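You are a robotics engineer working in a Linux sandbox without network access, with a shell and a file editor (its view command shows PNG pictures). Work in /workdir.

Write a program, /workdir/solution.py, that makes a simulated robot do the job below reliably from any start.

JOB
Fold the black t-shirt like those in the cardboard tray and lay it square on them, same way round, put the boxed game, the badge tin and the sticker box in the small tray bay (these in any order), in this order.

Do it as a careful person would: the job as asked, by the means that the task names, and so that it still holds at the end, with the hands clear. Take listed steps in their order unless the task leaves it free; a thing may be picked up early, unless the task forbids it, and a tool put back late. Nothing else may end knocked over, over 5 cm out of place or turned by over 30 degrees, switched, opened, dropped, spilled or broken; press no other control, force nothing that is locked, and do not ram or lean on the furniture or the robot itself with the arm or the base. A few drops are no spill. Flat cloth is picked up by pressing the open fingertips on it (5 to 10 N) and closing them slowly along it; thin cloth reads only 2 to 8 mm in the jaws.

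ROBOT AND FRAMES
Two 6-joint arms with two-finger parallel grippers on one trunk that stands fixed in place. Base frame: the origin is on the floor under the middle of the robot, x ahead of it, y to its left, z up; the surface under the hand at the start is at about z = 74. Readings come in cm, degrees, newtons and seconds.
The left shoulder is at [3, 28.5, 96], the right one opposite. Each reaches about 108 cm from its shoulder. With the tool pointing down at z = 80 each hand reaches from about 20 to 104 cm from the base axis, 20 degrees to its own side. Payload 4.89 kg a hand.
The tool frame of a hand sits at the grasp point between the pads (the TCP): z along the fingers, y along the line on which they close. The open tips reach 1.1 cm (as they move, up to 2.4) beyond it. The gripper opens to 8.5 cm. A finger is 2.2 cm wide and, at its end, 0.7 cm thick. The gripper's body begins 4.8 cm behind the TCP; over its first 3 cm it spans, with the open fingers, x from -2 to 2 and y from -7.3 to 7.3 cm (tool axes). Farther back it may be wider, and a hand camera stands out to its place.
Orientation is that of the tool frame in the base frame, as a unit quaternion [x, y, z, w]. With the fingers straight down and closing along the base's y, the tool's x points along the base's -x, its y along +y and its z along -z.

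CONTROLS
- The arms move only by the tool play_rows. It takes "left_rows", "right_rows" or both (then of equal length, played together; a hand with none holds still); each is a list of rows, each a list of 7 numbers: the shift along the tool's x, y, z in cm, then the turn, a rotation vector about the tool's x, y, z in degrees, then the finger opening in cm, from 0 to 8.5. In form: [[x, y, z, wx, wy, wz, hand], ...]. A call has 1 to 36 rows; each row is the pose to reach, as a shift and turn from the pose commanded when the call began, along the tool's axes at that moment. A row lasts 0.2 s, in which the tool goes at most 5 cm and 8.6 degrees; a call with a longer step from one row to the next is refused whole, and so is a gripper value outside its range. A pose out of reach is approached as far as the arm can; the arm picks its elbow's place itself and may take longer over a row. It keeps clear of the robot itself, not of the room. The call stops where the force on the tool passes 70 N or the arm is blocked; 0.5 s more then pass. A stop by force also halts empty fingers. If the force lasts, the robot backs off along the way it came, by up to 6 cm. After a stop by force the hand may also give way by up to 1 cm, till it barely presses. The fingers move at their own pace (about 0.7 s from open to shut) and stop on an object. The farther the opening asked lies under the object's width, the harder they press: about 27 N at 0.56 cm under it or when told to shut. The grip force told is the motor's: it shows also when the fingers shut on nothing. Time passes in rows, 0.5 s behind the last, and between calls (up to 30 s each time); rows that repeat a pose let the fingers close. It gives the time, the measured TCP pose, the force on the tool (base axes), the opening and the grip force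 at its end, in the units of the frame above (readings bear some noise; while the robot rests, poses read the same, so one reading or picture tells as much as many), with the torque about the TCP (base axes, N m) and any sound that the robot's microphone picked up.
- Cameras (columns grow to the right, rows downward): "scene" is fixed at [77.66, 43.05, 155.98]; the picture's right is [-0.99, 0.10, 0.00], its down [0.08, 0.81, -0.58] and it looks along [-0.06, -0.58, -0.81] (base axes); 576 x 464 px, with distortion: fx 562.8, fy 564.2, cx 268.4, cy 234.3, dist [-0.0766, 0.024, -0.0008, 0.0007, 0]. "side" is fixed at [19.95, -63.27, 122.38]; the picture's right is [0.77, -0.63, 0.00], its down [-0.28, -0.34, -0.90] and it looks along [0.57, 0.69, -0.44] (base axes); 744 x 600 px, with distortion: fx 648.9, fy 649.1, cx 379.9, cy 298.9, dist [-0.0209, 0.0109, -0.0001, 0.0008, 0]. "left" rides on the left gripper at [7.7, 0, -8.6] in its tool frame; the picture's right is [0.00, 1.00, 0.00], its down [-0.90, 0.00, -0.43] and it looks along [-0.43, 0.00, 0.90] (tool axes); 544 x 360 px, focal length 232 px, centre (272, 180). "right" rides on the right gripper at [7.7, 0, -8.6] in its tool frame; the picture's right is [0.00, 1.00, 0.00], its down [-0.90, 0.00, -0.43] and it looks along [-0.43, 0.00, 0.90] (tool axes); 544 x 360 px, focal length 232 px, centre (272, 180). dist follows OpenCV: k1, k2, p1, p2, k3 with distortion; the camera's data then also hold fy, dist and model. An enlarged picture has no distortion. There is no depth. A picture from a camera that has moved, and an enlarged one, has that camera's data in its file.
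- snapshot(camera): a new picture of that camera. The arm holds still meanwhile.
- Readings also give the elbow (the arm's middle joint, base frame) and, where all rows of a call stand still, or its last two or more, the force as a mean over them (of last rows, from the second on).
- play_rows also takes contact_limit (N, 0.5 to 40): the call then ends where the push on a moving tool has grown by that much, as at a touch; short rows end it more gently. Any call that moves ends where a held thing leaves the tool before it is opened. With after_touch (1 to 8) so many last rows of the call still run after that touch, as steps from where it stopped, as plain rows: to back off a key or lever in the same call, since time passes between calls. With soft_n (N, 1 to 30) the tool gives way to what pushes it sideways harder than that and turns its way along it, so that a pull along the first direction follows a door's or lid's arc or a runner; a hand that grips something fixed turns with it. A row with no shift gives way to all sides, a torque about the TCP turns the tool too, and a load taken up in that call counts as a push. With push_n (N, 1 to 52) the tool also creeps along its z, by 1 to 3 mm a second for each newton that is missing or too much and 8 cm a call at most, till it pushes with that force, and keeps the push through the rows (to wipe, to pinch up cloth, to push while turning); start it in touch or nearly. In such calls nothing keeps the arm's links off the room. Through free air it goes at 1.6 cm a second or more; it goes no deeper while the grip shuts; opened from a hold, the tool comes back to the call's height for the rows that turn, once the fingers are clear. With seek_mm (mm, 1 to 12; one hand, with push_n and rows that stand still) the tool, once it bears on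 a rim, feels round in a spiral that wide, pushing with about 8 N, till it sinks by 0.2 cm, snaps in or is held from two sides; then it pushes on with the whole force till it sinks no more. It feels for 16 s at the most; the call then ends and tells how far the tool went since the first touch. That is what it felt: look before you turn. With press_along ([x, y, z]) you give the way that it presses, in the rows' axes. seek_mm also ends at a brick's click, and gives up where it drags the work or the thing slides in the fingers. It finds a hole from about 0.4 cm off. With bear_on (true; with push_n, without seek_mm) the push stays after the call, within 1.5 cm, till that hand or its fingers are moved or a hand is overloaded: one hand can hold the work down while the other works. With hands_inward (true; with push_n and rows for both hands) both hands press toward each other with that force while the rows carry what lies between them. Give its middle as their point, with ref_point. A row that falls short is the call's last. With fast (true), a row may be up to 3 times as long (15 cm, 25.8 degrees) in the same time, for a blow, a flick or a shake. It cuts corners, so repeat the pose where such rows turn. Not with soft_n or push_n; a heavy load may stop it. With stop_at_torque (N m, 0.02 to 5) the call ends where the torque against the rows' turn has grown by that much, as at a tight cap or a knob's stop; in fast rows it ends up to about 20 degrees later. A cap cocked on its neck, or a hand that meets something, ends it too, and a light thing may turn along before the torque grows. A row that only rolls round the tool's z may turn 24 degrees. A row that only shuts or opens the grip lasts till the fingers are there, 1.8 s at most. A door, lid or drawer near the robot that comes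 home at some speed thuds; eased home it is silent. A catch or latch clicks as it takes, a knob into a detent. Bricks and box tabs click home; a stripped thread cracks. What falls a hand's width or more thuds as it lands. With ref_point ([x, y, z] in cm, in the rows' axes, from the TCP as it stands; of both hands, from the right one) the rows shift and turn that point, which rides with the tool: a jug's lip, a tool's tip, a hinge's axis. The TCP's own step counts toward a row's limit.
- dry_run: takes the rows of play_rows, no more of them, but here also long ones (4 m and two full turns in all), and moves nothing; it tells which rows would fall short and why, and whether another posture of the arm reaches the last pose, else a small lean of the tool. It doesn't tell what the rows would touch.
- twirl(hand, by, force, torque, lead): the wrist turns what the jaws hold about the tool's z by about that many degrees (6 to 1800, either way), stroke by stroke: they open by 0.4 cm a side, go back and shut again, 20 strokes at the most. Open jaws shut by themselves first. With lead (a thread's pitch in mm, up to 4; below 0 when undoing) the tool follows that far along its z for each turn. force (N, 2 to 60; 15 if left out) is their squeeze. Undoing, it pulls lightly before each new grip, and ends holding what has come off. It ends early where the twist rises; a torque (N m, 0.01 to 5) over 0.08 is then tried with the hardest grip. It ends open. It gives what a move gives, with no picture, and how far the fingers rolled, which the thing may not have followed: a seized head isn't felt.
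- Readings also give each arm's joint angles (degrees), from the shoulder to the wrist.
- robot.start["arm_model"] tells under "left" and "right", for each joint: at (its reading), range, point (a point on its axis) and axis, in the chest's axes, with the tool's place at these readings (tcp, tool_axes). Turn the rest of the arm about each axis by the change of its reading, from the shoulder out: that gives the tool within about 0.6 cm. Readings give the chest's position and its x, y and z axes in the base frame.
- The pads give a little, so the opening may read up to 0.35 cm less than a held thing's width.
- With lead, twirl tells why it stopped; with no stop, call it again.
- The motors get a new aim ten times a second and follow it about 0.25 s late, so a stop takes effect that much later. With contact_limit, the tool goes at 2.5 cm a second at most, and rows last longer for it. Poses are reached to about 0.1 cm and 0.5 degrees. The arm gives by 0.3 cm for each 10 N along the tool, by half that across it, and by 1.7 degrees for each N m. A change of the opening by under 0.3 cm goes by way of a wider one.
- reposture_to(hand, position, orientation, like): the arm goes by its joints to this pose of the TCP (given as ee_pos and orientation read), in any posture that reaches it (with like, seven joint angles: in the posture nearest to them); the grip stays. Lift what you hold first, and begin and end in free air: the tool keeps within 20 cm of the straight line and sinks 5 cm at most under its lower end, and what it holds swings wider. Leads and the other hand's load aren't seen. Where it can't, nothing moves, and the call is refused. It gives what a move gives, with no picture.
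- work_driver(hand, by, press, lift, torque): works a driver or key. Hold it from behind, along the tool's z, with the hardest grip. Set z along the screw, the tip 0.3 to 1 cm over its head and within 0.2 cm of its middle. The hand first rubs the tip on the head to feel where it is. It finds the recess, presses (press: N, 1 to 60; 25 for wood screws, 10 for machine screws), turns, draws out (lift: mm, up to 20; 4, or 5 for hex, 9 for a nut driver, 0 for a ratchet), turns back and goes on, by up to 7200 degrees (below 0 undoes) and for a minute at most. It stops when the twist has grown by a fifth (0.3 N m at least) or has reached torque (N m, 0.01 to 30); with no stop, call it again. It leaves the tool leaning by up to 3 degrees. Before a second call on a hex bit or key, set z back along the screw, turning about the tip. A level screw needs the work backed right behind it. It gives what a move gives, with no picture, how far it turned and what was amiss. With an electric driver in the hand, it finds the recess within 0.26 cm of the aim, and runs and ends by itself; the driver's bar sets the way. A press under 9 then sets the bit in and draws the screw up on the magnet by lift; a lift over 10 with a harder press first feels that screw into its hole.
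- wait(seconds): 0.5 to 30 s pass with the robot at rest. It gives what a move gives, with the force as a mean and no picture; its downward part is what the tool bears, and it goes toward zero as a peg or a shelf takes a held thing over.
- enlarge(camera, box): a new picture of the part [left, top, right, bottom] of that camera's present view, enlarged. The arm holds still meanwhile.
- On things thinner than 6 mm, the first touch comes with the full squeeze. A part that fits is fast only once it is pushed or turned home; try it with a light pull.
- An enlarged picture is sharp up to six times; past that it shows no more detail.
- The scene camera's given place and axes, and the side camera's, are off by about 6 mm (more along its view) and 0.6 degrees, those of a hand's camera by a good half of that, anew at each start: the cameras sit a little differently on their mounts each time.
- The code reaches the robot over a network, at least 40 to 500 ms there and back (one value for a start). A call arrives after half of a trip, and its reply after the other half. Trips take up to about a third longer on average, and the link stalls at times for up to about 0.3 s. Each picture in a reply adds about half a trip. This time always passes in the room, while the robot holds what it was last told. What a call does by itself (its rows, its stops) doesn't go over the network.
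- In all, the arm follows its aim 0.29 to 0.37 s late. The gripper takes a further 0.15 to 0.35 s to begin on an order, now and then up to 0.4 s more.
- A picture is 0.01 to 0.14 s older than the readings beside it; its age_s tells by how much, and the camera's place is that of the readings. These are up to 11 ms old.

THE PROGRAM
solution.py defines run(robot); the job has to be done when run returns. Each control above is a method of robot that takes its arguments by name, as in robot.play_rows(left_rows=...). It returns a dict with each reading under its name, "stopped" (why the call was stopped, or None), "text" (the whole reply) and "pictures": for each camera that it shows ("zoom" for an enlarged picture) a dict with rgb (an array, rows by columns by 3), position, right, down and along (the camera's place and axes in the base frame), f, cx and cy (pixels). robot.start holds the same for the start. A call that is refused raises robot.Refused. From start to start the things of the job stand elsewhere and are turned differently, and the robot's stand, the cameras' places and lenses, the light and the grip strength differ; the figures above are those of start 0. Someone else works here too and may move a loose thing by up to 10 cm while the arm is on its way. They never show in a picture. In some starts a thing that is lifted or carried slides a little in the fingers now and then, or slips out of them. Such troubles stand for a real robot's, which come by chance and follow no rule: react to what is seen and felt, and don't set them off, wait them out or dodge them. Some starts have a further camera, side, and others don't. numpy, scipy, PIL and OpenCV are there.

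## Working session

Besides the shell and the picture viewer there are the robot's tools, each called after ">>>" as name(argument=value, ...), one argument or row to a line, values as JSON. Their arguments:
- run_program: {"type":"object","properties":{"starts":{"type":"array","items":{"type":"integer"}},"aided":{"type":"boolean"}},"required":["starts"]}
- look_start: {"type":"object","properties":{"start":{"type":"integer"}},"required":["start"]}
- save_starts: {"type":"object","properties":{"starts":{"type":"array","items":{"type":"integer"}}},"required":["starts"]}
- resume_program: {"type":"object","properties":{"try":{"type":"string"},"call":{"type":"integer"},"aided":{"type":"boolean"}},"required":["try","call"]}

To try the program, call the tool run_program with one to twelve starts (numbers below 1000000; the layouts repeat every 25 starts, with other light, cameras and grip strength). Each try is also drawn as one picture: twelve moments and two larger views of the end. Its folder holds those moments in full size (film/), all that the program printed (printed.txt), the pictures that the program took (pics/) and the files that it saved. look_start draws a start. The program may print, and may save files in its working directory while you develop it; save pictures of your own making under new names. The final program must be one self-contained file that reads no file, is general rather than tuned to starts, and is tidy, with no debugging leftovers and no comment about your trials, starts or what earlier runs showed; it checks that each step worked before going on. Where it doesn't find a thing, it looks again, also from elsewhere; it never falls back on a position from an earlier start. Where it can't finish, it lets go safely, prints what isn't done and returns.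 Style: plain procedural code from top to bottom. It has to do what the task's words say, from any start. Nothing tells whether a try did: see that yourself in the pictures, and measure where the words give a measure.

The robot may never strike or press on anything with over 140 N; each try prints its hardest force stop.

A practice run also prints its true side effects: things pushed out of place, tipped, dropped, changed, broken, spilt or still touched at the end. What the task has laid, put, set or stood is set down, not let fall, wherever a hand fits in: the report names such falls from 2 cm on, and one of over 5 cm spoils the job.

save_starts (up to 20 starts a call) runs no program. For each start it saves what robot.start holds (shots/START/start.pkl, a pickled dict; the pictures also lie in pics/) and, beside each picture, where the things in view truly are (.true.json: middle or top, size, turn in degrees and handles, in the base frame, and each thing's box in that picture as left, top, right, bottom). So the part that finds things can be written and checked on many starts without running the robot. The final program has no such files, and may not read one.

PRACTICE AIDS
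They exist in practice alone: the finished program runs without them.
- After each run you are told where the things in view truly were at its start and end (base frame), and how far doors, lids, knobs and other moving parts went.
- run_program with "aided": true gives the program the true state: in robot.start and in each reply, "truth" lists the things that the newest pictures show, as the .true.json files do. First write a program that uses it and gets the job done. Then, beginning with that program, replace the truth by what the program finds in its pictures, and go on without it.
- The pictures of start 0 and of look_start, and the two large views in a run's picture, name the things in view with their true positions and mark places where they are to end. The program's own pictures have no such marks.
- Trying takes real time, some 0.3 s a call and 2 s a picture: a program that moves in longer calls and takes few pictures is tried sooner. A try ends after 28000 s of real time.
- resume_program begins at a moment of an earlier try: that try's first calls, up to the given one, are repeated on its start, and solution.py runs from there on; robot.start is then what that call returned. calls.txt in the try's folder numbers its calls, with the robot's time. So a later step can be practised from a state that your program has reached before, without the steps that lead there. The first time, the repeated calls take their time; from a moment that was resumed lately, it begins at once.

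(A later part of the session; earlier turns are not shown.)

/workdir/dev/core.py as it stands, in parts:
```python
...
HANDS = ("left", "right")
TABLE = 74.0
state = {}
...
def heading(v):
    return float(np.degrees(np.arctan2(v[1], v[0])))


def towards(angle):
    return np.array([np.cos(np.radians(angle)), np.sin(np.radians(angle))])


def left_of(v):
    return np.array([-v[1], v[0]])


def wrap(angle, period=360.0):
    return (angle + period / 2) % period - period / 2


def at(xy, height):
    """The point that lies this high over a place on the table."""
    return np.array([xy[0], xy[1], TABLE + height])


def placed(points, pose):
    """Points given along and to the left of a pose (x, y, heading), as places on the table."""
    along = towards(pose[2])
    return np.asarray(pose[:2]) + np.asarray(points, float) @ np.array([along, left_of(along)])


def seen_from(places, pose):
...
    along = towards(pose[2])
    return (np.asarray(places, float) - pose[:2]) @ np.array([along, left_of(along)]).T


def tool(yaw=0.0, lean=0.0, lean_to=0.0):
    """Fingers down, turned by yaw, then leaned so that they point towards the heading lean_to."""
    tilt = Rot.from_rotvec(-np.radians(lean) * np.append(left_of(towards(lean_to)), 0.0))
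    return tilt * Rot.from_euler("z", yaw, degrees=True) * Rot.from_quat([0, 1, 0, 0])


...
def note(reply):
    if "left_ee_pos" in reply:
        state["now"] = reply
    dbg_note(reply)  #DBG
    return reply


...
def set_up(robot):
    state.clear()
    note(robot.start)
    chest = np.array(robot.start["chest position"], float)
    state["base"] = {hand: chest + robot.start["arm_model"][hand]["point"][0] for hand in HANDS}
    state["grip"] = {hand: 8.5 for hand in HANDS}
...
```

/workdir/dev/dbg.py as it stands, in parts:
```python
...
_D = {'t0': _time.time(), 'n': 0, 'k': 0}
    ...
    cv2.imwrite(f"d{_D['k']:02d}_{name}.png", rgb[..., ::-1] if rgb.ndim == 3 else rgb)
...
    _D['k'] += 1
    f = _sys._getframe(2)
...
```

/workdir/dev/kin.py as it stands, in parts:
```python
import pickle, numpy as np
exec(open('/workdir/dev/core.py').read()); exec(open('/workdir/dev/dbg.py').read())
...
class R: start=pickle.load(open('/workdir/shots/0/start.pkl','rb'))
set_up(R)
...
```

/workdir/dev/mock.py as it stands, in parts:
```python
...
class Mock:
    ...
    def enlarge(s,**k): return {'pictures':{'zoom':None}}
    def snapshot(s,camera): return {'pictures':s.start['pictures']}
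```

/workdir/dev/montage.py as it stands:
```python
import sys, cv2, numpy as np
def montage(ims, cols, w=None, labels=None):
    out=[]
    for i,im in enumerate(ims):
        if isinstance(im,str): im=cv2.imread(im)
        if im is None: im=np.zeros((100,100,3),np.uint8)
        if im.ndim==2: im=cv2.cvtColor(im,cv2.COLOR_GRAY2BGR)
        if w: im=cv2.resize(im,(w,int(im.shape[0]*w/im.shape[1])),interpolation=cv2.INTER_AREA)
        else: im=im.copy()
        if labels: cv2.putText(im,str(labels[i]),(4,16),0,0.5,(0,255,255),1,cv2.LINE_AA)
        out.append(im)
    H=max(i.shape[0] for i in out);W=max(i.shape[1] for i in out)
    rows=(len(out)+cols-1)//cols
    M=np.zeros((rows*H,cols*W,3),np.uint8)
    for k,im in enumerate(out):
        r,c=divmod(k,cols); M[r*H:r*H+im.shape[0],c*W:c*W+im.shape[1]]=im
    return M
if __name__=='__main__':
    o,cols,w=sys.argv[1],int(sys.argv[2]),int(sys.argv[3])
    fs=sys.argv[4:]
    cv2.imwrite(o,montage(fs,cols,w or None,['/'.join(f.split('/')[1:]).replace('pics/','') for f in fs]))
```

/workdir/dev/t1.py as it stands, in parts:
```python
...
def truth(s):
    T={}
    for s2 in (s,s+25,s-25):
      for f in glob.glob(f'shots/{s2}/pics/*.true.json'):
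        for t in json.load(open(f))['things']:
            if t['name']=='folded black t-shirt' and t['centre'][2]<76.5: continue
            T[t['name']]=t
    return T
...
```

```bash
cd /workdir && cat > dev/see.py <<'E'

# ---------------------------------------------------------------- cameras and maps

CELL = 0.25
MAP_FROM = np.array([10.0, -100.0])
MAP_SHAPE = (400, 640)
GRID = np.moveaxis(np.indices(MAP_SHAPE), 0, -1) * CELL + MAP_FROM
CAMERA_ON_TOOL = np.array([7.7, 0.0, -8.6])
CLEAR_OF_FINGERS = [111, 0, 433, 213]


def camera_pose(target, height, slant):
    """The waypoint from which a hand's camera, this high and slanted forwards, has the target clear of the fingers."""
    turn = tool(0, slant - 10.6)
    eye = at((target[0] - height * np.tan(np.radians(slant)), target[1]), height)
    return eye - turn.apply(CAMERA_ON_TOOL), turn, 8.5


def view(robot, hand):
    picture = note(robot.enlarge(camera=hand, box=CLEAR_OF_FINGERS))["pictures"]["zoom"]
    dbg_dump(dict(picture, white=state["white"][hand]))  #DBG
    return dict(picture, white=state["white"][hand])


def wide_view(robot, hand):
    picture = note(robot.snapshot(camera=hand))["pictures"][hand]
    dbg_dump(dict(picture, white=state["white"][hand]))  #DBG
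    return dict(picture, white=state["white"][hand])


def tints(picture):
    """Blue against red, green against both, and the brightness of red, as logarithms and free of colour cast."""
    smooth = cv2.GaussianBlur(picture["rgb"].astype(np.float32), (0, 0), 0.9)
    red, green, blue = np.moveaxis(np.log(smooth + 4.0), -1, 0)
    return (np.dstack([blue - red, green - (red + blue) / 2, red]) - picture.get("white", 0)).astype(np.float32)


def white_of(picture):
    """The tints of the pale grey things in a picture."""
    values = tints(picture)
    grey = values[(np.abs(values[..., 0]) < 0.25) & (np.abs(values[..., 1]) < 0.12)]
    return np.median(grey[grey[:, 2] > np.percentile(grey[:, 2], 90) - 0.5], axis=0)


def project(picture, points):
    rel = np.asarray(points, float) - picture["position"]
    depth = np.maximum(rel @ picture["along"], 1e-3)
    return np.stack([picture["cx"] + picture["f"] * (rel @ picture["right"]) / depth,
                     picture["cy"] + picture["f"] * (rel @ picture["down"]) / depth], -1) - 0.5


def place_seen(picture, pixel, height):
    """Where the line of sight through a pixel meets the level this high over the table."""
    ray = picture["along"] * picture["f"] + picture["right"] * (pixel[0] + 0.5 - picture["cx"]) \
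        + picture["down"] * (pixel[1] + 0.5 - picture["cy"])
    return (picture["position"] + ray * (TABLE + height - picture["position"][2]) / min(ray[2], -1.0))[:2]


def plan_view(picture, height):
    """The three tints as maps of the level this high over the table; NaN where the picture does not reach."""
    pixels = project(picture, np.dstack([GRID, np.full(MAP_SHAPE, TABLE + height)])).astype(np.float32)
    maps = cv2.remap(tints(picture), np.clip(pixels, -9, 9999), None, cv2.INTER_LINEAR, borderValue=(np.nan,) * 3)
    return np.moveaxis(maps, -1, 0)


def sample(values, places):
    cells = (np.asarray(places, float) - MAP_FROM) / CELL
    return ndimage.map_coordinates(values, np.moveaxis(cells, -1, 0), order=1, mode="nearest")


def disc(radius):
    size = 2 * int(round(radius / CELL)) + 1
    return cv2.getStructuringElement(cv2.MORPH_ELLIPSE, (size, size))


def grown(mask, radius):
    return cv2.dilate(mask.astype(np.uint8), disc(radius)) > 0


def shrunk(mask, radius):
    return cv2.erode(mask.astype(np.uint8), disc(radius)) > 0


def area_of(mask):
    return float(mask.sum()) * CELL ** 2


def largest_patch(mask):
    """The largest connected part of a mask, with its holes filled."""
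    count, labels, stats, _ = cv2.connectedComponentsWithStats(mask.astype(np.uint8), connectivity=4)
    return ndimage.binary_fill_holes(labels == 1 + np.argmax(stats[1:, 4])) if count > 1 else mask


def rectangle(pose, length, width):
    return (np.abs(seen_from(GRID, pose)) < (length / 2, width / 2)).all(axis=2)


def outline(mask):
    contours, _ = cv2.findContours(mask.astype(np.uint8), cv2.RETR_EXTERNAL, cv2.CHAIN_APPROX_NONE)
    return max(contours, key=len)[:, 0, ::-1] * CELL + MAP_FROM


def depth_map(mask):
    """How far each cell lies inside the mask, in cm; negative outside."""
    inside = cv2.distanceTransform(mask.astype(np.uint8), cv2.DIST_L2, 5)
    outside = cv2.distanceTransform((~mask).astype(np.uint8), cv2.DIST_L2, 5)
    return np.where(mask, inside - 0.5, 0.5 - outside) * CELL


def traced(*corners):
    """Points along a line through the corners, and their mirror images."""
    half = np.vstack([np.linspace(a, b, int(np.linalg.norm(np.subtract(b, a))) + 2)
                      for a, b in zip(corners, corners[1:])])
    return np.vstack([half, half * (1, -1)])


def fit_edge(depth, points, pose):
    """Moves a pose till the points lie on the edge of a mask; gives the pose and the mean miss in cm."""
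    result = optimize.least_squares(lambda change: sample(depth, placed(points, pose + change - 1)), np.ones(3),
                                    loss="cauchy", f_scale=0.5, diff_step=0.05, x_scale=[1, 1, 3], max_nfev=20)
    return pose + result.x - 1, float(np.mean(np.minimum(np.abs(result.fun), 3.0)))


def edge_at(mask, pose, along, side):
    """How far the mask reaches to one side (+1 left, -1 right) of a pose's axis, at that place along it."""
    offsets = np.arange(0, 30, 0.1)
    line = placed(np.c_[np.full(len(offsets), along), side * offsets], pose)
    inside = sample(mask.astype(np.float32), line) > 0.5
    return float(offsets[inside].max()) if inside.any() else 0.0


def box_of(mask, pose):
    """The pose, length and width of a mask that is about square, from a rough pose of its middle."""
    steps = np.arange(-6.0, 6.1)
    for _ in range(2):
        left, right = (np.polyfit(steps, [edge_at(mask, pose, k, side) for k in steps], 1) for side in (1, -1))
        back, front = (np.percentile([edge_at(mask, pose + (0, 0, 90), k, side) for k in steps], 85)
                       for side in (1, -1))
        pose = np.append(placed(((front - back) / 2, (left[1] - right[1]) / 2), pose),
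                         pose[2] + np.degrees(np.arctan((left[0] - right[0]) / 2)))
    return pose, front + back, left[1] + right[1]


# ---------------------------------------------------------------- seeing the mat and the tray

TRAY_LENGTH, TRAY_WIDTH, TRAY_HEIGHT = 42.0, 25.6, 2.8
BAY_MIDDLE, BAY_LENGTH, BAY_WIDTH, BAY_FLOOR = 15.0, 11.0, 24.6, 0.4
STACK_HEIGHT = 4.6
TRAY_EDGE = traced((-21, 0), (-21, 12.8), (21, 12.8), (21, 0))


def mat_in(picture):
    """The cells that show the blue mat, and the tint maps measured against the mat's own tints."""
    maps = plan_view(picture, 0.4)
    bluish = (maps[0] > 0.3) & (maps[0] < 0.85) & (np.abs(maps[1] - 0.05) < 0.2)
    mat = bluish & largest_patch(grown(shrunk(bluish, 0.5), 0.5))
    if area_of(mat) < 200:
        return None, None
    maps = maps - np.median(maps[:, mat], axis=1)[:, None, None]
    return grown(shrunk((np.abs(maps[0]) < 0.23) & (np.abs(maps[1]) < 0.15), 0.5), 0.5), maps


def cardboard_in(picture, height):
    blue, green, light = plan_view(picture, height)
    return (blue < -0.3) & (np.abs(green) < 0.18) & (light > -1.0)


def find_tray(picture):
    """The middle of the tray, headed towards its small bay."""
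    card = cardboard_in(picture, TRAY_HEIGHT)
    tray = grown(shrunk(largest_patch(shrunk(grown(card, 0.5), 0.5)), 1.0), 1.0)
    if area_of(tray) < 0.8 * TRAY_LENGTH * TRAY_WIDTH:
        return None
    middle, (first, second), angle = cv2.minAreaRect(outline(tray).astype(np.float32))
    pose, miss = fit_edge(depth_map(tray), TRAY_EDGE, np.array([*middle, angle + 90 * (second > first)]))
    if seen_from(GRID[tray & card], pose)[:, 0].mean() < 0:
        pose[2] += 180
    log('tray', pose, miss, dbg_true('stall tray'))  #DBG
    return np.append(pose[:2], wrap(pose[2])) if miss < 0.6 else None


def print_in(picture, height):
    """The cells that show the blue or the orange of a shirt's print."""
    blue, green, light = plan_view(picture, height)
    return ((blue - 2 * green > 0.42) & (green < -0.04)) | ((blue < -0.5) & (light > -0.6))


def stack_in(picture, tray, height):
    """The cells of the tray's large bay that are covered by shirts."""
    covered = rectangle(tray, TRAY_LENGTH - 1, TRAY_WIDTH - 0.5) & ~cardboard_in(picture, height)
    return grown(shrunk(largest_patch(grown(shrunk(covered, 0.5), 0.5)), 0.75), 0.75)


def find_stack(picture, tray):
    """The middle of the folded shirts, headed from their print towards their collars."""
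    stack = stack_in(picture, tray, STACK_HEIGHT - 0.7) & ~np.isnan(plan_view(picture, STACK_HEIGHT)[0])
    if not 350 < area_of(stack) < 560:
        return None
    pose, length, width = box_of(stack, np.append(GRID[stack].mean(axis=0), tray[2]))
    printed = shrunk(stack, 1.5) & print_in(picture, STACK_HEIGHT)
    if printed.any() and seen_from(GRID[printed], pose)[:, 0].mean() > 0:
        pose[2] = wrap(pose[2] + 180)
    log('stack', pose, length, width, area_of(stack), area_of(printed), dbg_true('folded black t-shirt'))  #DBG
    return pose


# ---------------------------------------------------------------- seeing the shirt

SHIRT_LENGTH, SHIRT_HALF = 43.3, 15.5
HEM_EDGE = traced((0, 0), (0, SHIRT_HALF), (16, SHIRT_HALF))
NECK_EDGE = traced((-1.3, 0), (-1.1, 3), (0, 5.2), (-1.7, 6.8), (-2.6, 9))
SHOULDER_EDGE = traced((-1.3, 0), (-1.1, 3), (0, 5.2), (-1.7, 6.8), (-4.5, 14))


def shirt_in(picture):
    """The cells on and beside the mat that show the loose shirt."""
    mat, maps = mat_in(picture)
    if mat is None:
        return None
    low, high = state["mat"]
    dark = (maps[0] < -0.23) & (maps[0] > -0.75) & (maps[1] < 0.1) & (maps[2] < 0.3)
    near_mat = ((GRID > low - (1.0, 8)) & (GRID < high + (0, 8))).all(axis=2)
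    cloth = (dark | print_in(picture, 0.4) & shrunk(grown(dark, 2), 2.25)) & near_mat \
        & ~rectangle(state["tray"], TRAY_LENGTH + 1, TRAY_WIDTH + 1)
    shirt = largest_patch(grown(shrunk(cloth, 0.5), 0.5))
    return shirt if area_of(shirt) > 60 else None


def find_hem(shirt):
    """The middle of the hem, headed towards the neck, if the hem lies open."""
    depth = depth_map(shirt)
    corners = cv2.approxPolyDP(outline(shirt).astype(np.float32), 1.0, True)[:, 0].astype(float)
    guesses = [np.append((a + b) / 2, heading(b - a) + 90) for a in corners for b in corners
               if 23 < np.linalg.norm(b - a) < 35]
    guesses.sort(key=lambda pose: np.abs(sample(depth, placed(HEM_EDGE, pose))).mean())
    fits = [fit_edge(depth, HEM_EDGE, pose) for pose in guesses[:3]]
    log('hem', *[(np.round(p, 1).tolist(), round(m, 2)) for p, m in fits])  #DBG
    fits = [(pose, miss) for pose, miss in fits if miss < 0.9 and sample(depth, placed([(8, 0)], pose))[0] > 5]
    return min(fits, key=lambda fit: fit[1])[0] if fits else None


def lies_face_up(picture, shirt, hem):
    """Whether the line of lettering shows, which the front bears halfway up."""
    lettering = rectangle(np.append(placed((19.5, 0), hem), hem[2]), 6, 16) & shrunk(shirt, 1.0)
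    log('lettering', area_of(lettering & print_in(picture, 0.4)))  #DBG
    return area_of(lettering & print_in(picture, 0.4)) > 3


# ---------------------------------------------------------------- seeing the small things

SIZES = {"boxed game": (5.6, 2.4, 7.4), "sticker box": (5.2, 3.6, 3.0), "badge tin": (4.9, 4.9, 2.7)}
COMPASS = np.array([towards(angle) for angle in range(0, 360, 15)])


def colour_of(name, picture):
    blue, green, _ = np.moveaxis(tints(picture), -1, 0)
    if name == "boxed game":
        return (green > 0.36) & (blue > -0.5)
    if name == "sticker box":
        return (blue - 2 * green > 0.76) & (blue > 0.6)
    return (blue < -0.6) & (green < -0.26)


def corners_of(name, size, pose):
    """Points whose outline is that of the thing's coloured part: a whole box, or the tin's lid."""
    if name == "badge tin":
        plan, levels = COMPASS * size[0] / 2, (size[2] - 0.7, size[2])
    else:
        plan, levels = np.array([(1, 1), (1, -1), (-1, -1), (-1, 1)]) * size[:2] / 2, (0, size[2])
    return np.vstack([np.c_[placed(plan, pose), np.full(len(plan), TABLE + level)] for level in levels])


def fit_thing(name, size, picture, pixels):
    """The pose at which a thing of this size has the outline of the pixels, and the miss in cm."""
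    start = place_seen(picture, (pixels.min(axis=0) + pixels.max(axis=0)) / 2, size[2] / 2)
    scale = (at(start, size[2] / 2) - picture["position"]) @ picture["along"] / picture["f"]
    extent = (pixels @ COMPASS.T).max(axis=0)

    def misses(pose):
        gaps = ((project(picture, corners_of(name, size, pose)) @ COMPASS.T).max(axis=0) - extent) * scale
        return gaps - 0.5 * gaps.mean()

    guesses = sorted((np.append(start, yaw) for yaw in range(10, 190, 15)), key=lambda pose: misses(pose).std())
    fits = [optimize.least_squares(misses, pose, x_scale=[1, 1, 15], max_nfev=12) for pose in guesses[:3]]
    best = min(fits, key=lambda fit: fit.cost)
    return best.x, float(np.sqrt(np.mean(best.fun ** 2)))


def find_thing(name, picture, near, within):
    """The pose and the size, as it stands or lies, of the thing, if the picture shows it near that place."""
    a, b, c = SIZES[name]
    sizes = [(a, b, c)] if name == "badge tin" else [(a, b, c), (a, c, b), (c, b, a)]
    mask = cv2.morphologyEx(colour_of(name, picture).astype(np.uint8), cv2.MORPH_CLOSE, np.ones((5, 5), np.uint8))
    mask = cv2.morphologyEx(mask, cv2.MORPH_OPEN, np.ones((3, 3), np.uint8))
    fits = []
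    for contour in cv2.findContours(mask, cv2.RETR_EXTERNAL, cv2.CHAIN_APPROX_SIMPLE)[0]:
        hull = cv2.convexHull(contour)[:, 0]
        place = place_seen(picture, hull.mean(axis=0), c / 2)
        scale = (at(place, c / 2) - picture["position"]) @ picture["along"] / picture["f"]
        if np.linalg.norm(place - near) < within and 7 < cv2.contourArea(hull) * scale ** 2 < 90:
            for size in sizes:
                pose, miss = fit_thing(name, size, picture, hull)
                fits.append((miss + 0.05 * (size != sizes[0]), pose, size))
    fits = [fit for fit in fits if seen_from(fit[1][:2], state["tray"])[0] > 3]
    log(name, *[(round(m, 2), np.round(p, 1).tolist(), s[2]) for m, p, s in sorted(fits, key=lambda f: f[0])[:4]], dbg_true(name))  #DBG
    fits = [fit for fit in fits if fit[0] < 0.3]
    return min(fits, key=lambda fit: fit[0])[1:] if fits else None
E
python3 - <<'E'
import re
s=open('/workdir/dev/core.py').read()
if 'def placed' not in s:
    s=s.replace('''def tool(yaw=0.0''','''def placed(points, pose):
    """Points given along and to the left of a pose (x, y, heading), as places on the table."""
    along = towards(pose[2])
    return np.asarray(pose[:2]) + np.asarray(points, float) @ np.array([along, left_of(along)])


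def seen_from(places, pose):
    """Places on the table, as points along and to the left of a pose."""
    along = towards(pose[2])
    return (np.asarray(places, float) - pose[:2]) @ np.array([along, left_of(along)]).T


def tool(yaw=0.0''')
    s=s.replace('''    state["grip"] = {hand: 8.5 for hand in HANDS}
''','''    state["grip"] = {hand: 8.5 for hand in HANDS}
    state["white"] = {hand: white_of(robot.start["pictures"][hand]) for hand in HANDS}
''')
    open('/workdir/dev/core.py','w').write(s.rstrip()+'\n\n')
s=open('/workdir/dev/dbg.py').read()
s=s[:s.index('def dbg_dump')]+'''def dbg_dump(obj):
    _D['k'] += 1
    f = _sys._getframe(2)
    if f.f_code.co_name == 'look_at_shirt': f = f.f_back
    _pickle.dump(dict(obj, mat=state.get('mat'), tray=state.get('tray'), truth={k: v for k, v in _D.items() if isinstance(v, dict)}), open(f"d{_D['k']:02d}_{f.f_code.co_name}.pkl", 'wb'))
    log('PIC', _D['k'], f.f_code.co_name)
def dbg_true(name):
    t = _D.get(name)
    return f"TRUE {t['centre']} {t['yaw']}" if t else ''
'''
open('/workdir/dev/dbg.py','w').write(s)
s=open('/workdir/dev/kin.py').read()
if 'see.py' not in s: open('/workdir/dev/kin.py','w').write(s.replace("class R:","exec(open('/workdir/dev/see.py').read())\nclass R:"))
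E
cat > /tmp/a.py <<'E'
import os,time; os.chdir('/workdir')
exec(open('/workdir/dev/t1.py').read().split("if __name")[0]); exec(open('/workdir/dev/see.py').read())
LOG=[]
def log(*a): LOG.append(a)
S=set(); E={n:[] for n in SIZES}; t0=time.time()
for s in range(40):
    d=pickle.load(open(f'shots/{s}/start.pkl','rb')); T=truth(s)
    state['tray']=np.array([*T['stall tray']['centre'][:2],T['stall tray']['yaw']+90]) if 'stall tray' in T else np.array([50,-3,0.])
    for cam in HANDS:
        p=d['pictures'][cam]; p['white']=white_of(p); S.add((p['f'],p['rgb'].shape,tuple(np.round(p['position']-d[cam+'_ee_pos']))))
        for n in SIZES:
            u,v=project(p,T[n]['centre'])
            r=find_thing(n,p,placed((25,0),state['tray']),40)
            vis=15<u<530 and v<195
            if r is None:
                if vis: print(s,cam,n,'none',LOG[-1][1:3])
                continue
            e=np.linalg.norm(r[0][:2]-T[n]['centre'][:2]); a=abs(wrap(r[0][2]-T[n]['yaw'],180))*(n!='badge tin')
            if e>3 or vis and (a>12 or r[1]!=SIZES[n]): print(s,cam,vis,LOG[-1][:3],LOG[-1][-1])
            elif vis: E[n].append((e,a,LOG[-1][1][0]))
print(S,(time.time()-t0)/240)
for n in E: print(n,len(E[n]),np.round(np.percentile(E[n],[50,90,100],axis=0),2).T.tolist())
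for run in ('006','007'):
  for f in sorted(glob.glob(f'runs/{run}_start*/d0*_spread.pkl')):
    s=int(f.split('start')[1].split('/')[0]); T=truth(s); off=np.round(np.array(T['care caddy']['centre'][:2])-(62.6,32))
    p=pickle.load(open(f,'rb')); p['white']=white_of(pickle.load(open(f'shots/{s}/start.pkl','rb'))['pictures']['right'])
    state['tray']=np.array([*T['stall tray']['centre'][:2],T['stall tray']['yaw']+90]); state['mat']=(off+(26,-68),off+(82,-11.4))
    m=shirt_in(p); h=find_hem(m); up=lies_face_up(p,m,h)
    pr=seen_from(GRID[print_in(p,.4)&shrunk(m,1)],h)[:,0]
    print(run,s,area_of(m),up,LOG[-1][1],(np.histogram(pr,np.arange(14,32,2))[0]/16).round().astype(int))
E
python3 /tmp/a.py
```

```text
2 left boxed game none ((0.49, [71.7, -14.0, 113.1], 5.6), (0.49, [71.3, -12.8, 121.0], 7.4))
2 left sticker box none ((0.35, [75.6, -0.5, 47.3], 3.0), (0.41, [75.5, -0.2, 46.0], 3.6))
3 left boxed game none ((0.34, [76.5, 11.7, 99.7], 7.4), (0.43, [77.1, 11.1, 103.8], 5.6))
6 left sticker box none ((0.31, [74.8, 3.2, 2.2], 3.0), (0.35, [74.7, 3.5, 182.7], 3.6))
6 right boxed game none ((0.39, [71.9, 15.8, 82.0], 5.6), (0.4, [71.4, 14.5, 89.0], 7.4))
6 right sticker box none ((0.32, [74.4, 4.8, 194.5], 3.0), (0.37, [74.2, 4.5, 11.9], 3.6))
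8 left False ('boxed game', (0.21, [78.1, 1.0, 44.2], 2.4), (0.29, [75.9, 3.4, 43.3], 7.4)) 
8 left sticker box none ((0.31, [69.7, 19.0, 75.5], 3.0), (0.33, [69.5, 19.1, 74.6], 3.6))
9 right False ('boxed game', (0.28, [72.5, 18.5, 141.8], 2.4), (0.36, [70.6, 15.9, 137.4], 7.4)) 
14 left boxed game none ((0.39, [69.2, -10.6, 139.5], 7.4), (0.4, [69.5, -11.7, 131.0], 5.6))
14 left sticker box none ((0.31, [72.9, 6.5, 122.3], 3.0), (0.31, [72.4, 7.3, 123.7], 5.2))
24 left False ('boxed game', (0.22, [86.6, 15.9, 81.2], 2.4), (0.27, [83.4, 16.4, 73.4], 7.4)) 
26 left sticker box none ((0.46, [79.1, 6.1, 8.6], 3.0), (0.5, [78.9, 6.4, 10.4], 3.6))
27 left True ('boxed game', (0.23, [71.9, -15.3, 108.9], 5.6), (0.27, [71.4, -14.1, 107.8], 7.4)) 
27 left sticker box none ((0.35, [76.1, -1.1, 47.0], 3.0), (0.41, [75.9, -0.9, 45.9], 3.6))
28 left boxed game none ((0.37, [77.4, 11.4, 99.7], 7.4), (0.49, [77.9, 11.1, 102.7], 5.6))
30 left boxed game none ((0.49, [73.4, 0.5, 166.8], 7.4), (0.49, [74.0, -0.5, 159.1], 5.6))
30 right boxed game none ((0.47, [73.8, 0.7, 3.6], 7.4), (0.53, [74.3, 1.7, 182.3], 5.6))
31 right boxed game none ((0.36, [71.6, 13.9, 91.9], 7.4), (0.42, [72.1, 14.8, 84.7], 5.6))
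33 left False ('boxed game', (0.27, [77.7, 1.1, 37.6], 2.4), (0.31, [75.9, 3.5, 38.7], 7.4)) 
{(231.6, (360, 544, 3), (np.float64(-8.0), np.float64(-0.0), np.float64(9.0)))} 0.030358417828877767
boxed game 8 [[0.32, 0.71, 0.93], [1.05, 2.19, 2.37], [0.24, 0.26, 0.26]]
sticker box 16 [[0.33, 0.72, 1.17], [2.21, 4.68, 5.17], [0.21, 0.27, 0.29]]
badge tin 15 [[0.39, 0.56, 0.89], [0.0, 0.0, 0.0], [0.09, 0.11, 0.12]]
006 0 927.6875 False 0.0 [ 0  0  0  0  9 15  0  0]
006 10 966.8125 True 21.5625 [ 0  0  1 19 14 17  4  0]
006 14 913.875 True 35.6875 [ 0  0 19 12 19 10  0  0]
006 17 958.375 False 0.0 [0 0 0 0 0 2 5 0]
006 19 943.1875 False 0.0 [0 0 0 0 0 0 0 0]
006 2 963.8125 True 27.1875 [ 0  0  7 17 19 14  4  0]
006 21 928.6875 False 0.0 [0 0 0 0 0 0 0 0]
006 22 941.1875 True 25.3125 [ 0  0  8 14 18 14  0  0]
007 0 924.4375 False 0.0 [ 0  0  0  0 10 16  1  0]
007 10 980.6875 True 19.375 [ 0  0  0 16 16 12  4  0]
007 13 913.9375 False 0.0 [ 0  0  0  0 10 14  0  0]
007 14 949.5625 True 26.875 [ 0  0  6 16 19 13  0  0]
007 16 953.375 False 0.0 [0 0 0 0 0 0 4 0]
007 17 932.75 False 0.0 [ 0  0  0  0  5 17  1  0]
007 19 933.0 False 0.0 [0 0 0 0 0 0 0 0]
007 2 960.9375 True 24.4375 [ 0  0  5 18 17 17  2  0]
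007 20 927.1875 False 0.0 [ 0  0  0  0  0 20  2  0]
007 21 932.4375 False 0.0 [0 0 0 0 0 0 0 0]
007 22 950.1875 True 26.25 [ 0  0  0 20 21 13  2  0]
007 3 943.3125 True 29.125 [ 0  0 13 11 17 12  1  0]
```

```bash
cd /workdir && cat > /tmp/b.py <<'E'
import os,time; os.chdir('/workdir')
exec(open('/workdir/dev/t1.py').read().split("if __name")[0]); exec(open('/workdir/dev/see.py').read())
def log(*a): pass
ims=[];L=[]
for s,cam,n in [(2,'left','boxed game'),(3,'left','boxed game'),(14,'left','boxed game'),(28,'left','boxed game'),(30,'left','boxed game'),(2,'left','sticker box'),(6,'left','sticker box'),(14,'left','sticker box'),(23,'right','sticker box'),(23,'right','badge tin')]:
    d=pickle.load(open(f'shots/{s}/start.pkl','rb')); T=truth(s); p=d['pictures'][cam]; p['white']=white_of(p)
    u,v=project(p,T[n]['centre']).astype(int); u=max(u,30)
    m=colour_of(n,p)[v-30:v+30,u-30:u+30].astype(np.uint8); im=cv2.resize(p['rgb'][v-30:v+30,u-30:u+30,::-1],None,fx=5,fy=5,interpolation=0)
    cv2.drawContours(im,cv2.findContours(cv2.resize(m,None,fx=5,fy=5,interpolation=0),1,1)[0],-1,(255,0,255),1)
    cv2.polylines(im,[cv2.convexHull(((project(p,corners_of(n,SIZES[n],[*T[n]['centre'][:2],T[n]['yaw']]))-(u-30,v-30)+.5)*5).astype(np.int32))],True,(0,255,255),1)
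    ims.append(im);L.append(s)
for run,s in [(7,0),(7,13),(7,17),(7,20),(7,21),(7,10),(6,10),(7,22),(7,3),(7,2)]:
    f=glob.glob(f'runs/00{run}_start{s}/d0*_spread.pkl')[0]; p=pickle.load(open(f,'rb'))
    ims.append((255*(p['rgb'][20:320,130:430,::-1]/255)**.7).astype(np.uint8));L.append(s)
cv2.imwrite('view/a.png',montage(ims,5,300,L))
E
python3 /tmp/b.py
```

```text
(no output)
```

View /workdir/view/a.png

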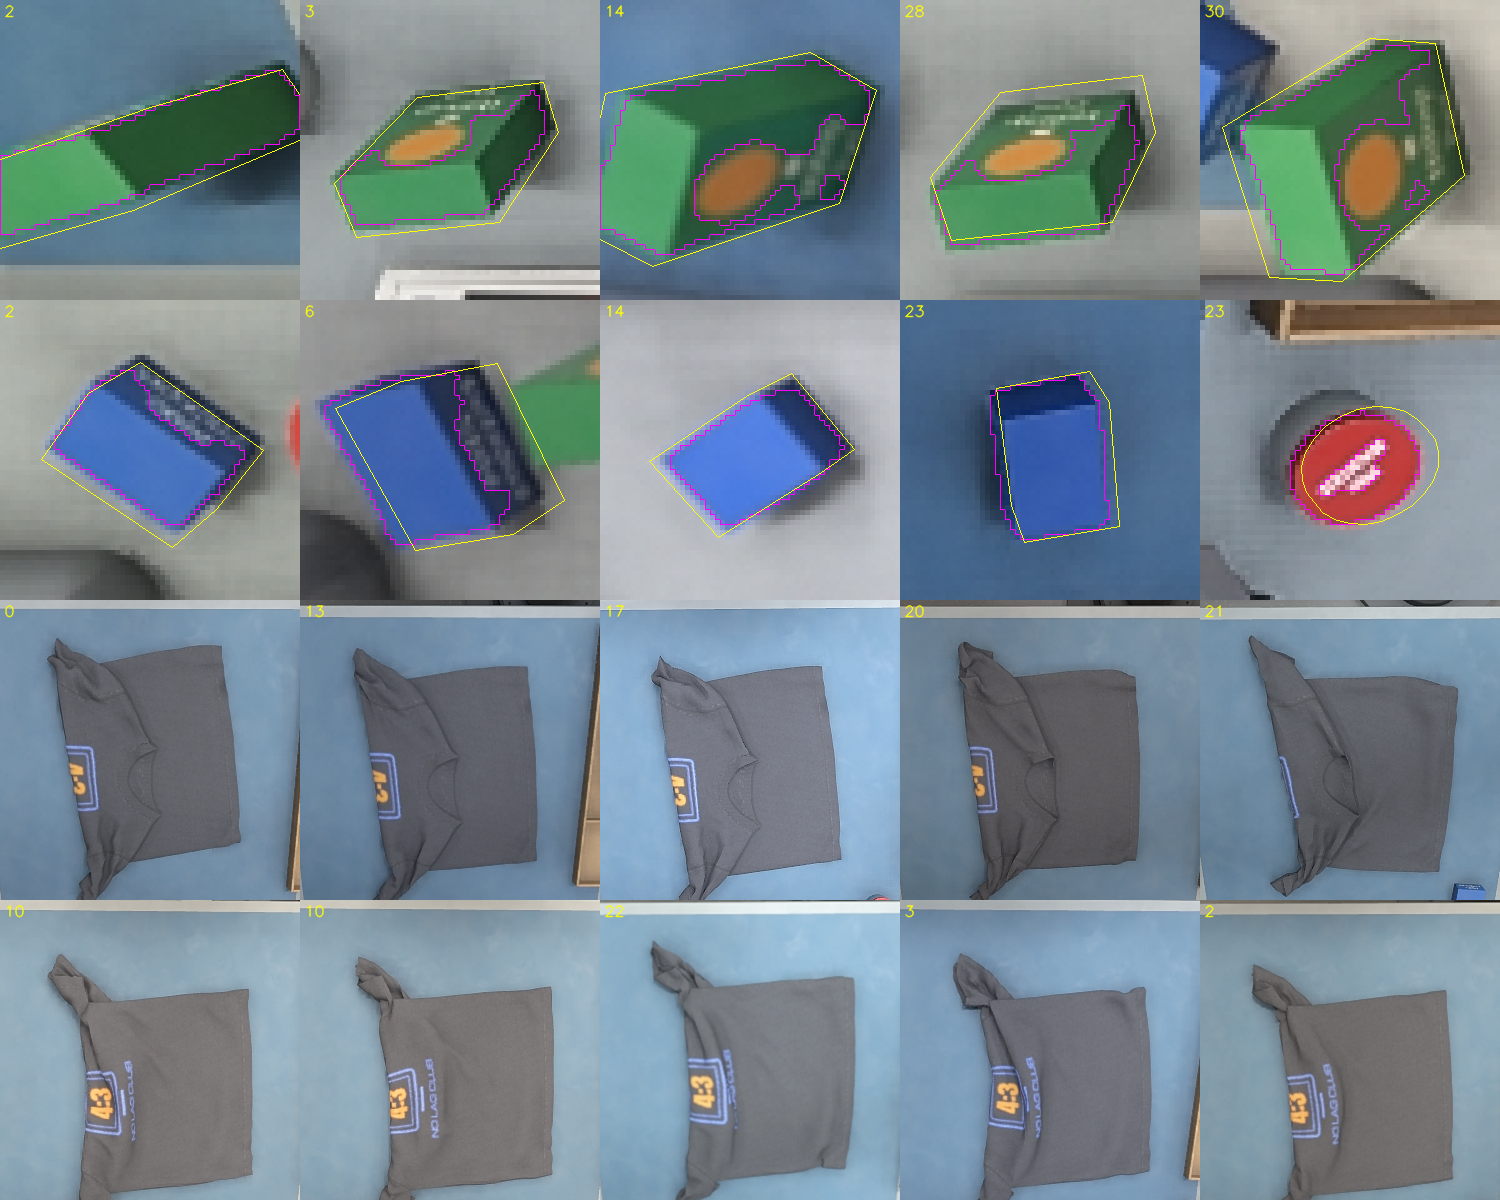

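```bash
cd /workdir && python3 - <<'E'
s=open('dev/see.py').read()
s=s.replace('''    blue, green, _ = np.moveaxis(tints(picture), -1, 0)
    if name == "boxed game":
        return (green > 0.36) & (blue > -0.5)
    if name == "sticker box":
        return (blue - 2 * green > 0.76) & (blue > 0.6)
''','''    """The pixels that have the thing's colour; a weaker tint will do for its shaded, lettered sides."""
    blue, green, light = np.moveaxis(tints(picture), -1, 0)
    if name == "boxed game":
        return ndimage.binary_dilation(green > 0.4, iterations=9, mask=(green > 0.28) | (green > 0.2) & (light < -0.6))
    if name == "sticker box":
        shaded = (blue > 0.3) & (green < -0.02) & (light < -0.8)
        return ndimage.binary_dilation((blue - 2 * green > 0.76) & (blue > 0.6), iterations=9, mask=shaded)
''')
a=s.index('def lies_face_up'); b=s.index('# ------',a)
s=s[:a]+'''def lies_face_up(picture, shirt, hem):
    """Whether the lettering of the front shows: it begins 19 cm from the hem, well before the orange digits."""
    printed = print_in(picture, 0.4) & shrunk(shirt, 0.75)
    if area_of(printed) < 6:
        return False
    orange = printed & (plan_view(picture, 0.4)[0] < 0)
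    begins = np.percentile(seen_from(GRID[printed], hem)[:, 0], 3)
    lead = np.percentile(seen_from(GRID[orange], hem)[:, 0], 3) - begins if area_of(orange) > 1 else 3.5
    log('lettering', area_of(printed), begins, lead)  #DBG
    return begins - 1.5 * lead < 16.3


'''+s[b:]
s=s.replace("miss + 0.05 * (size","miss + 0.12 * (size").replace("fit[0] < 0.3]","fit[0] < 0.55]")
open('dev/see.py','w').write(s)
s=open('/tmp/a.py').read()
s=s.replace("print(run,s,area_of(m),up,LOG[-1][1],(np.histogram(pr,np.arange(14,32,2))[0]/16).round().astype(int))","print(s,up,np.round(LOG[-1][1:],1) if LOG[-1][0]=='lettering' else '',end='; ')")
open('/tmp/a.py','w').write(s)
E
python3 /tmp/a.py
```

```text
2 left True ('boxed game', (0.49, [71.2, -12.8, 128.4], 7.4), (0.55, [71.7, -13.9, 112.5], 5.6)) 
26 left True ('sticker box', (0.39, [78.8, 6.5, 5.8], 3.0), (0.48, [78.6, 6.7, 6.8], 3.6)) 
30 right True ('boxed game', (0.4, [73.6, 0.5, 188.3], 7.4), (0.57, [74.1, 1.5, 13.7], 5.6)) 
{(231.6, (360, 544, 3), (np.float64(-8.0), np.float64(-0.0), np.float64(9.0)))} 0.03043880860010783
boxed game 15 [[0.35, 0.63, 0.87], [1.62, 4.04, 6.42], [0.2, 0.32, 0.38]]
sticker box 22 [[0.37, 0.64, 1.01], [1.51, 3.72, 4.87], [0.18, 0.23, 0.26]]
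badge tin 15 [[0.39, 0.56, 0.89], [0.0, 0.0, 0.0], [0.09, 0.11, 0.12]]
0 False [26.6 23.   2.3]; 10 True [57.9 20.1  5.3]; 14 True [62.2 18.7  4.6]; 17 False [ 9.5 25.7  3.5]; 19 False ; 2 True [64.4 19.6  5. ]; 21 False ; 22 True [56.8 19.6  4.2]; 0 False [28.1 23.   2.5]; 10 True [52.8 20.2  4. ]; 13 False [27.3 23.1  2. ]; 14 True [58.6 19.6  3.8]; 16 False [ 6.4 26.6  3.5]; 17 False [25.8 23.4  2.3]; 19 False ; 2 True [60.6 19.8  5.2]; 20 False [24.4 24.2  2. ]; 21 False ; 22 True [60.5 20.3  3.8]; 3 True [56.7 19.1  3.8]; 
```

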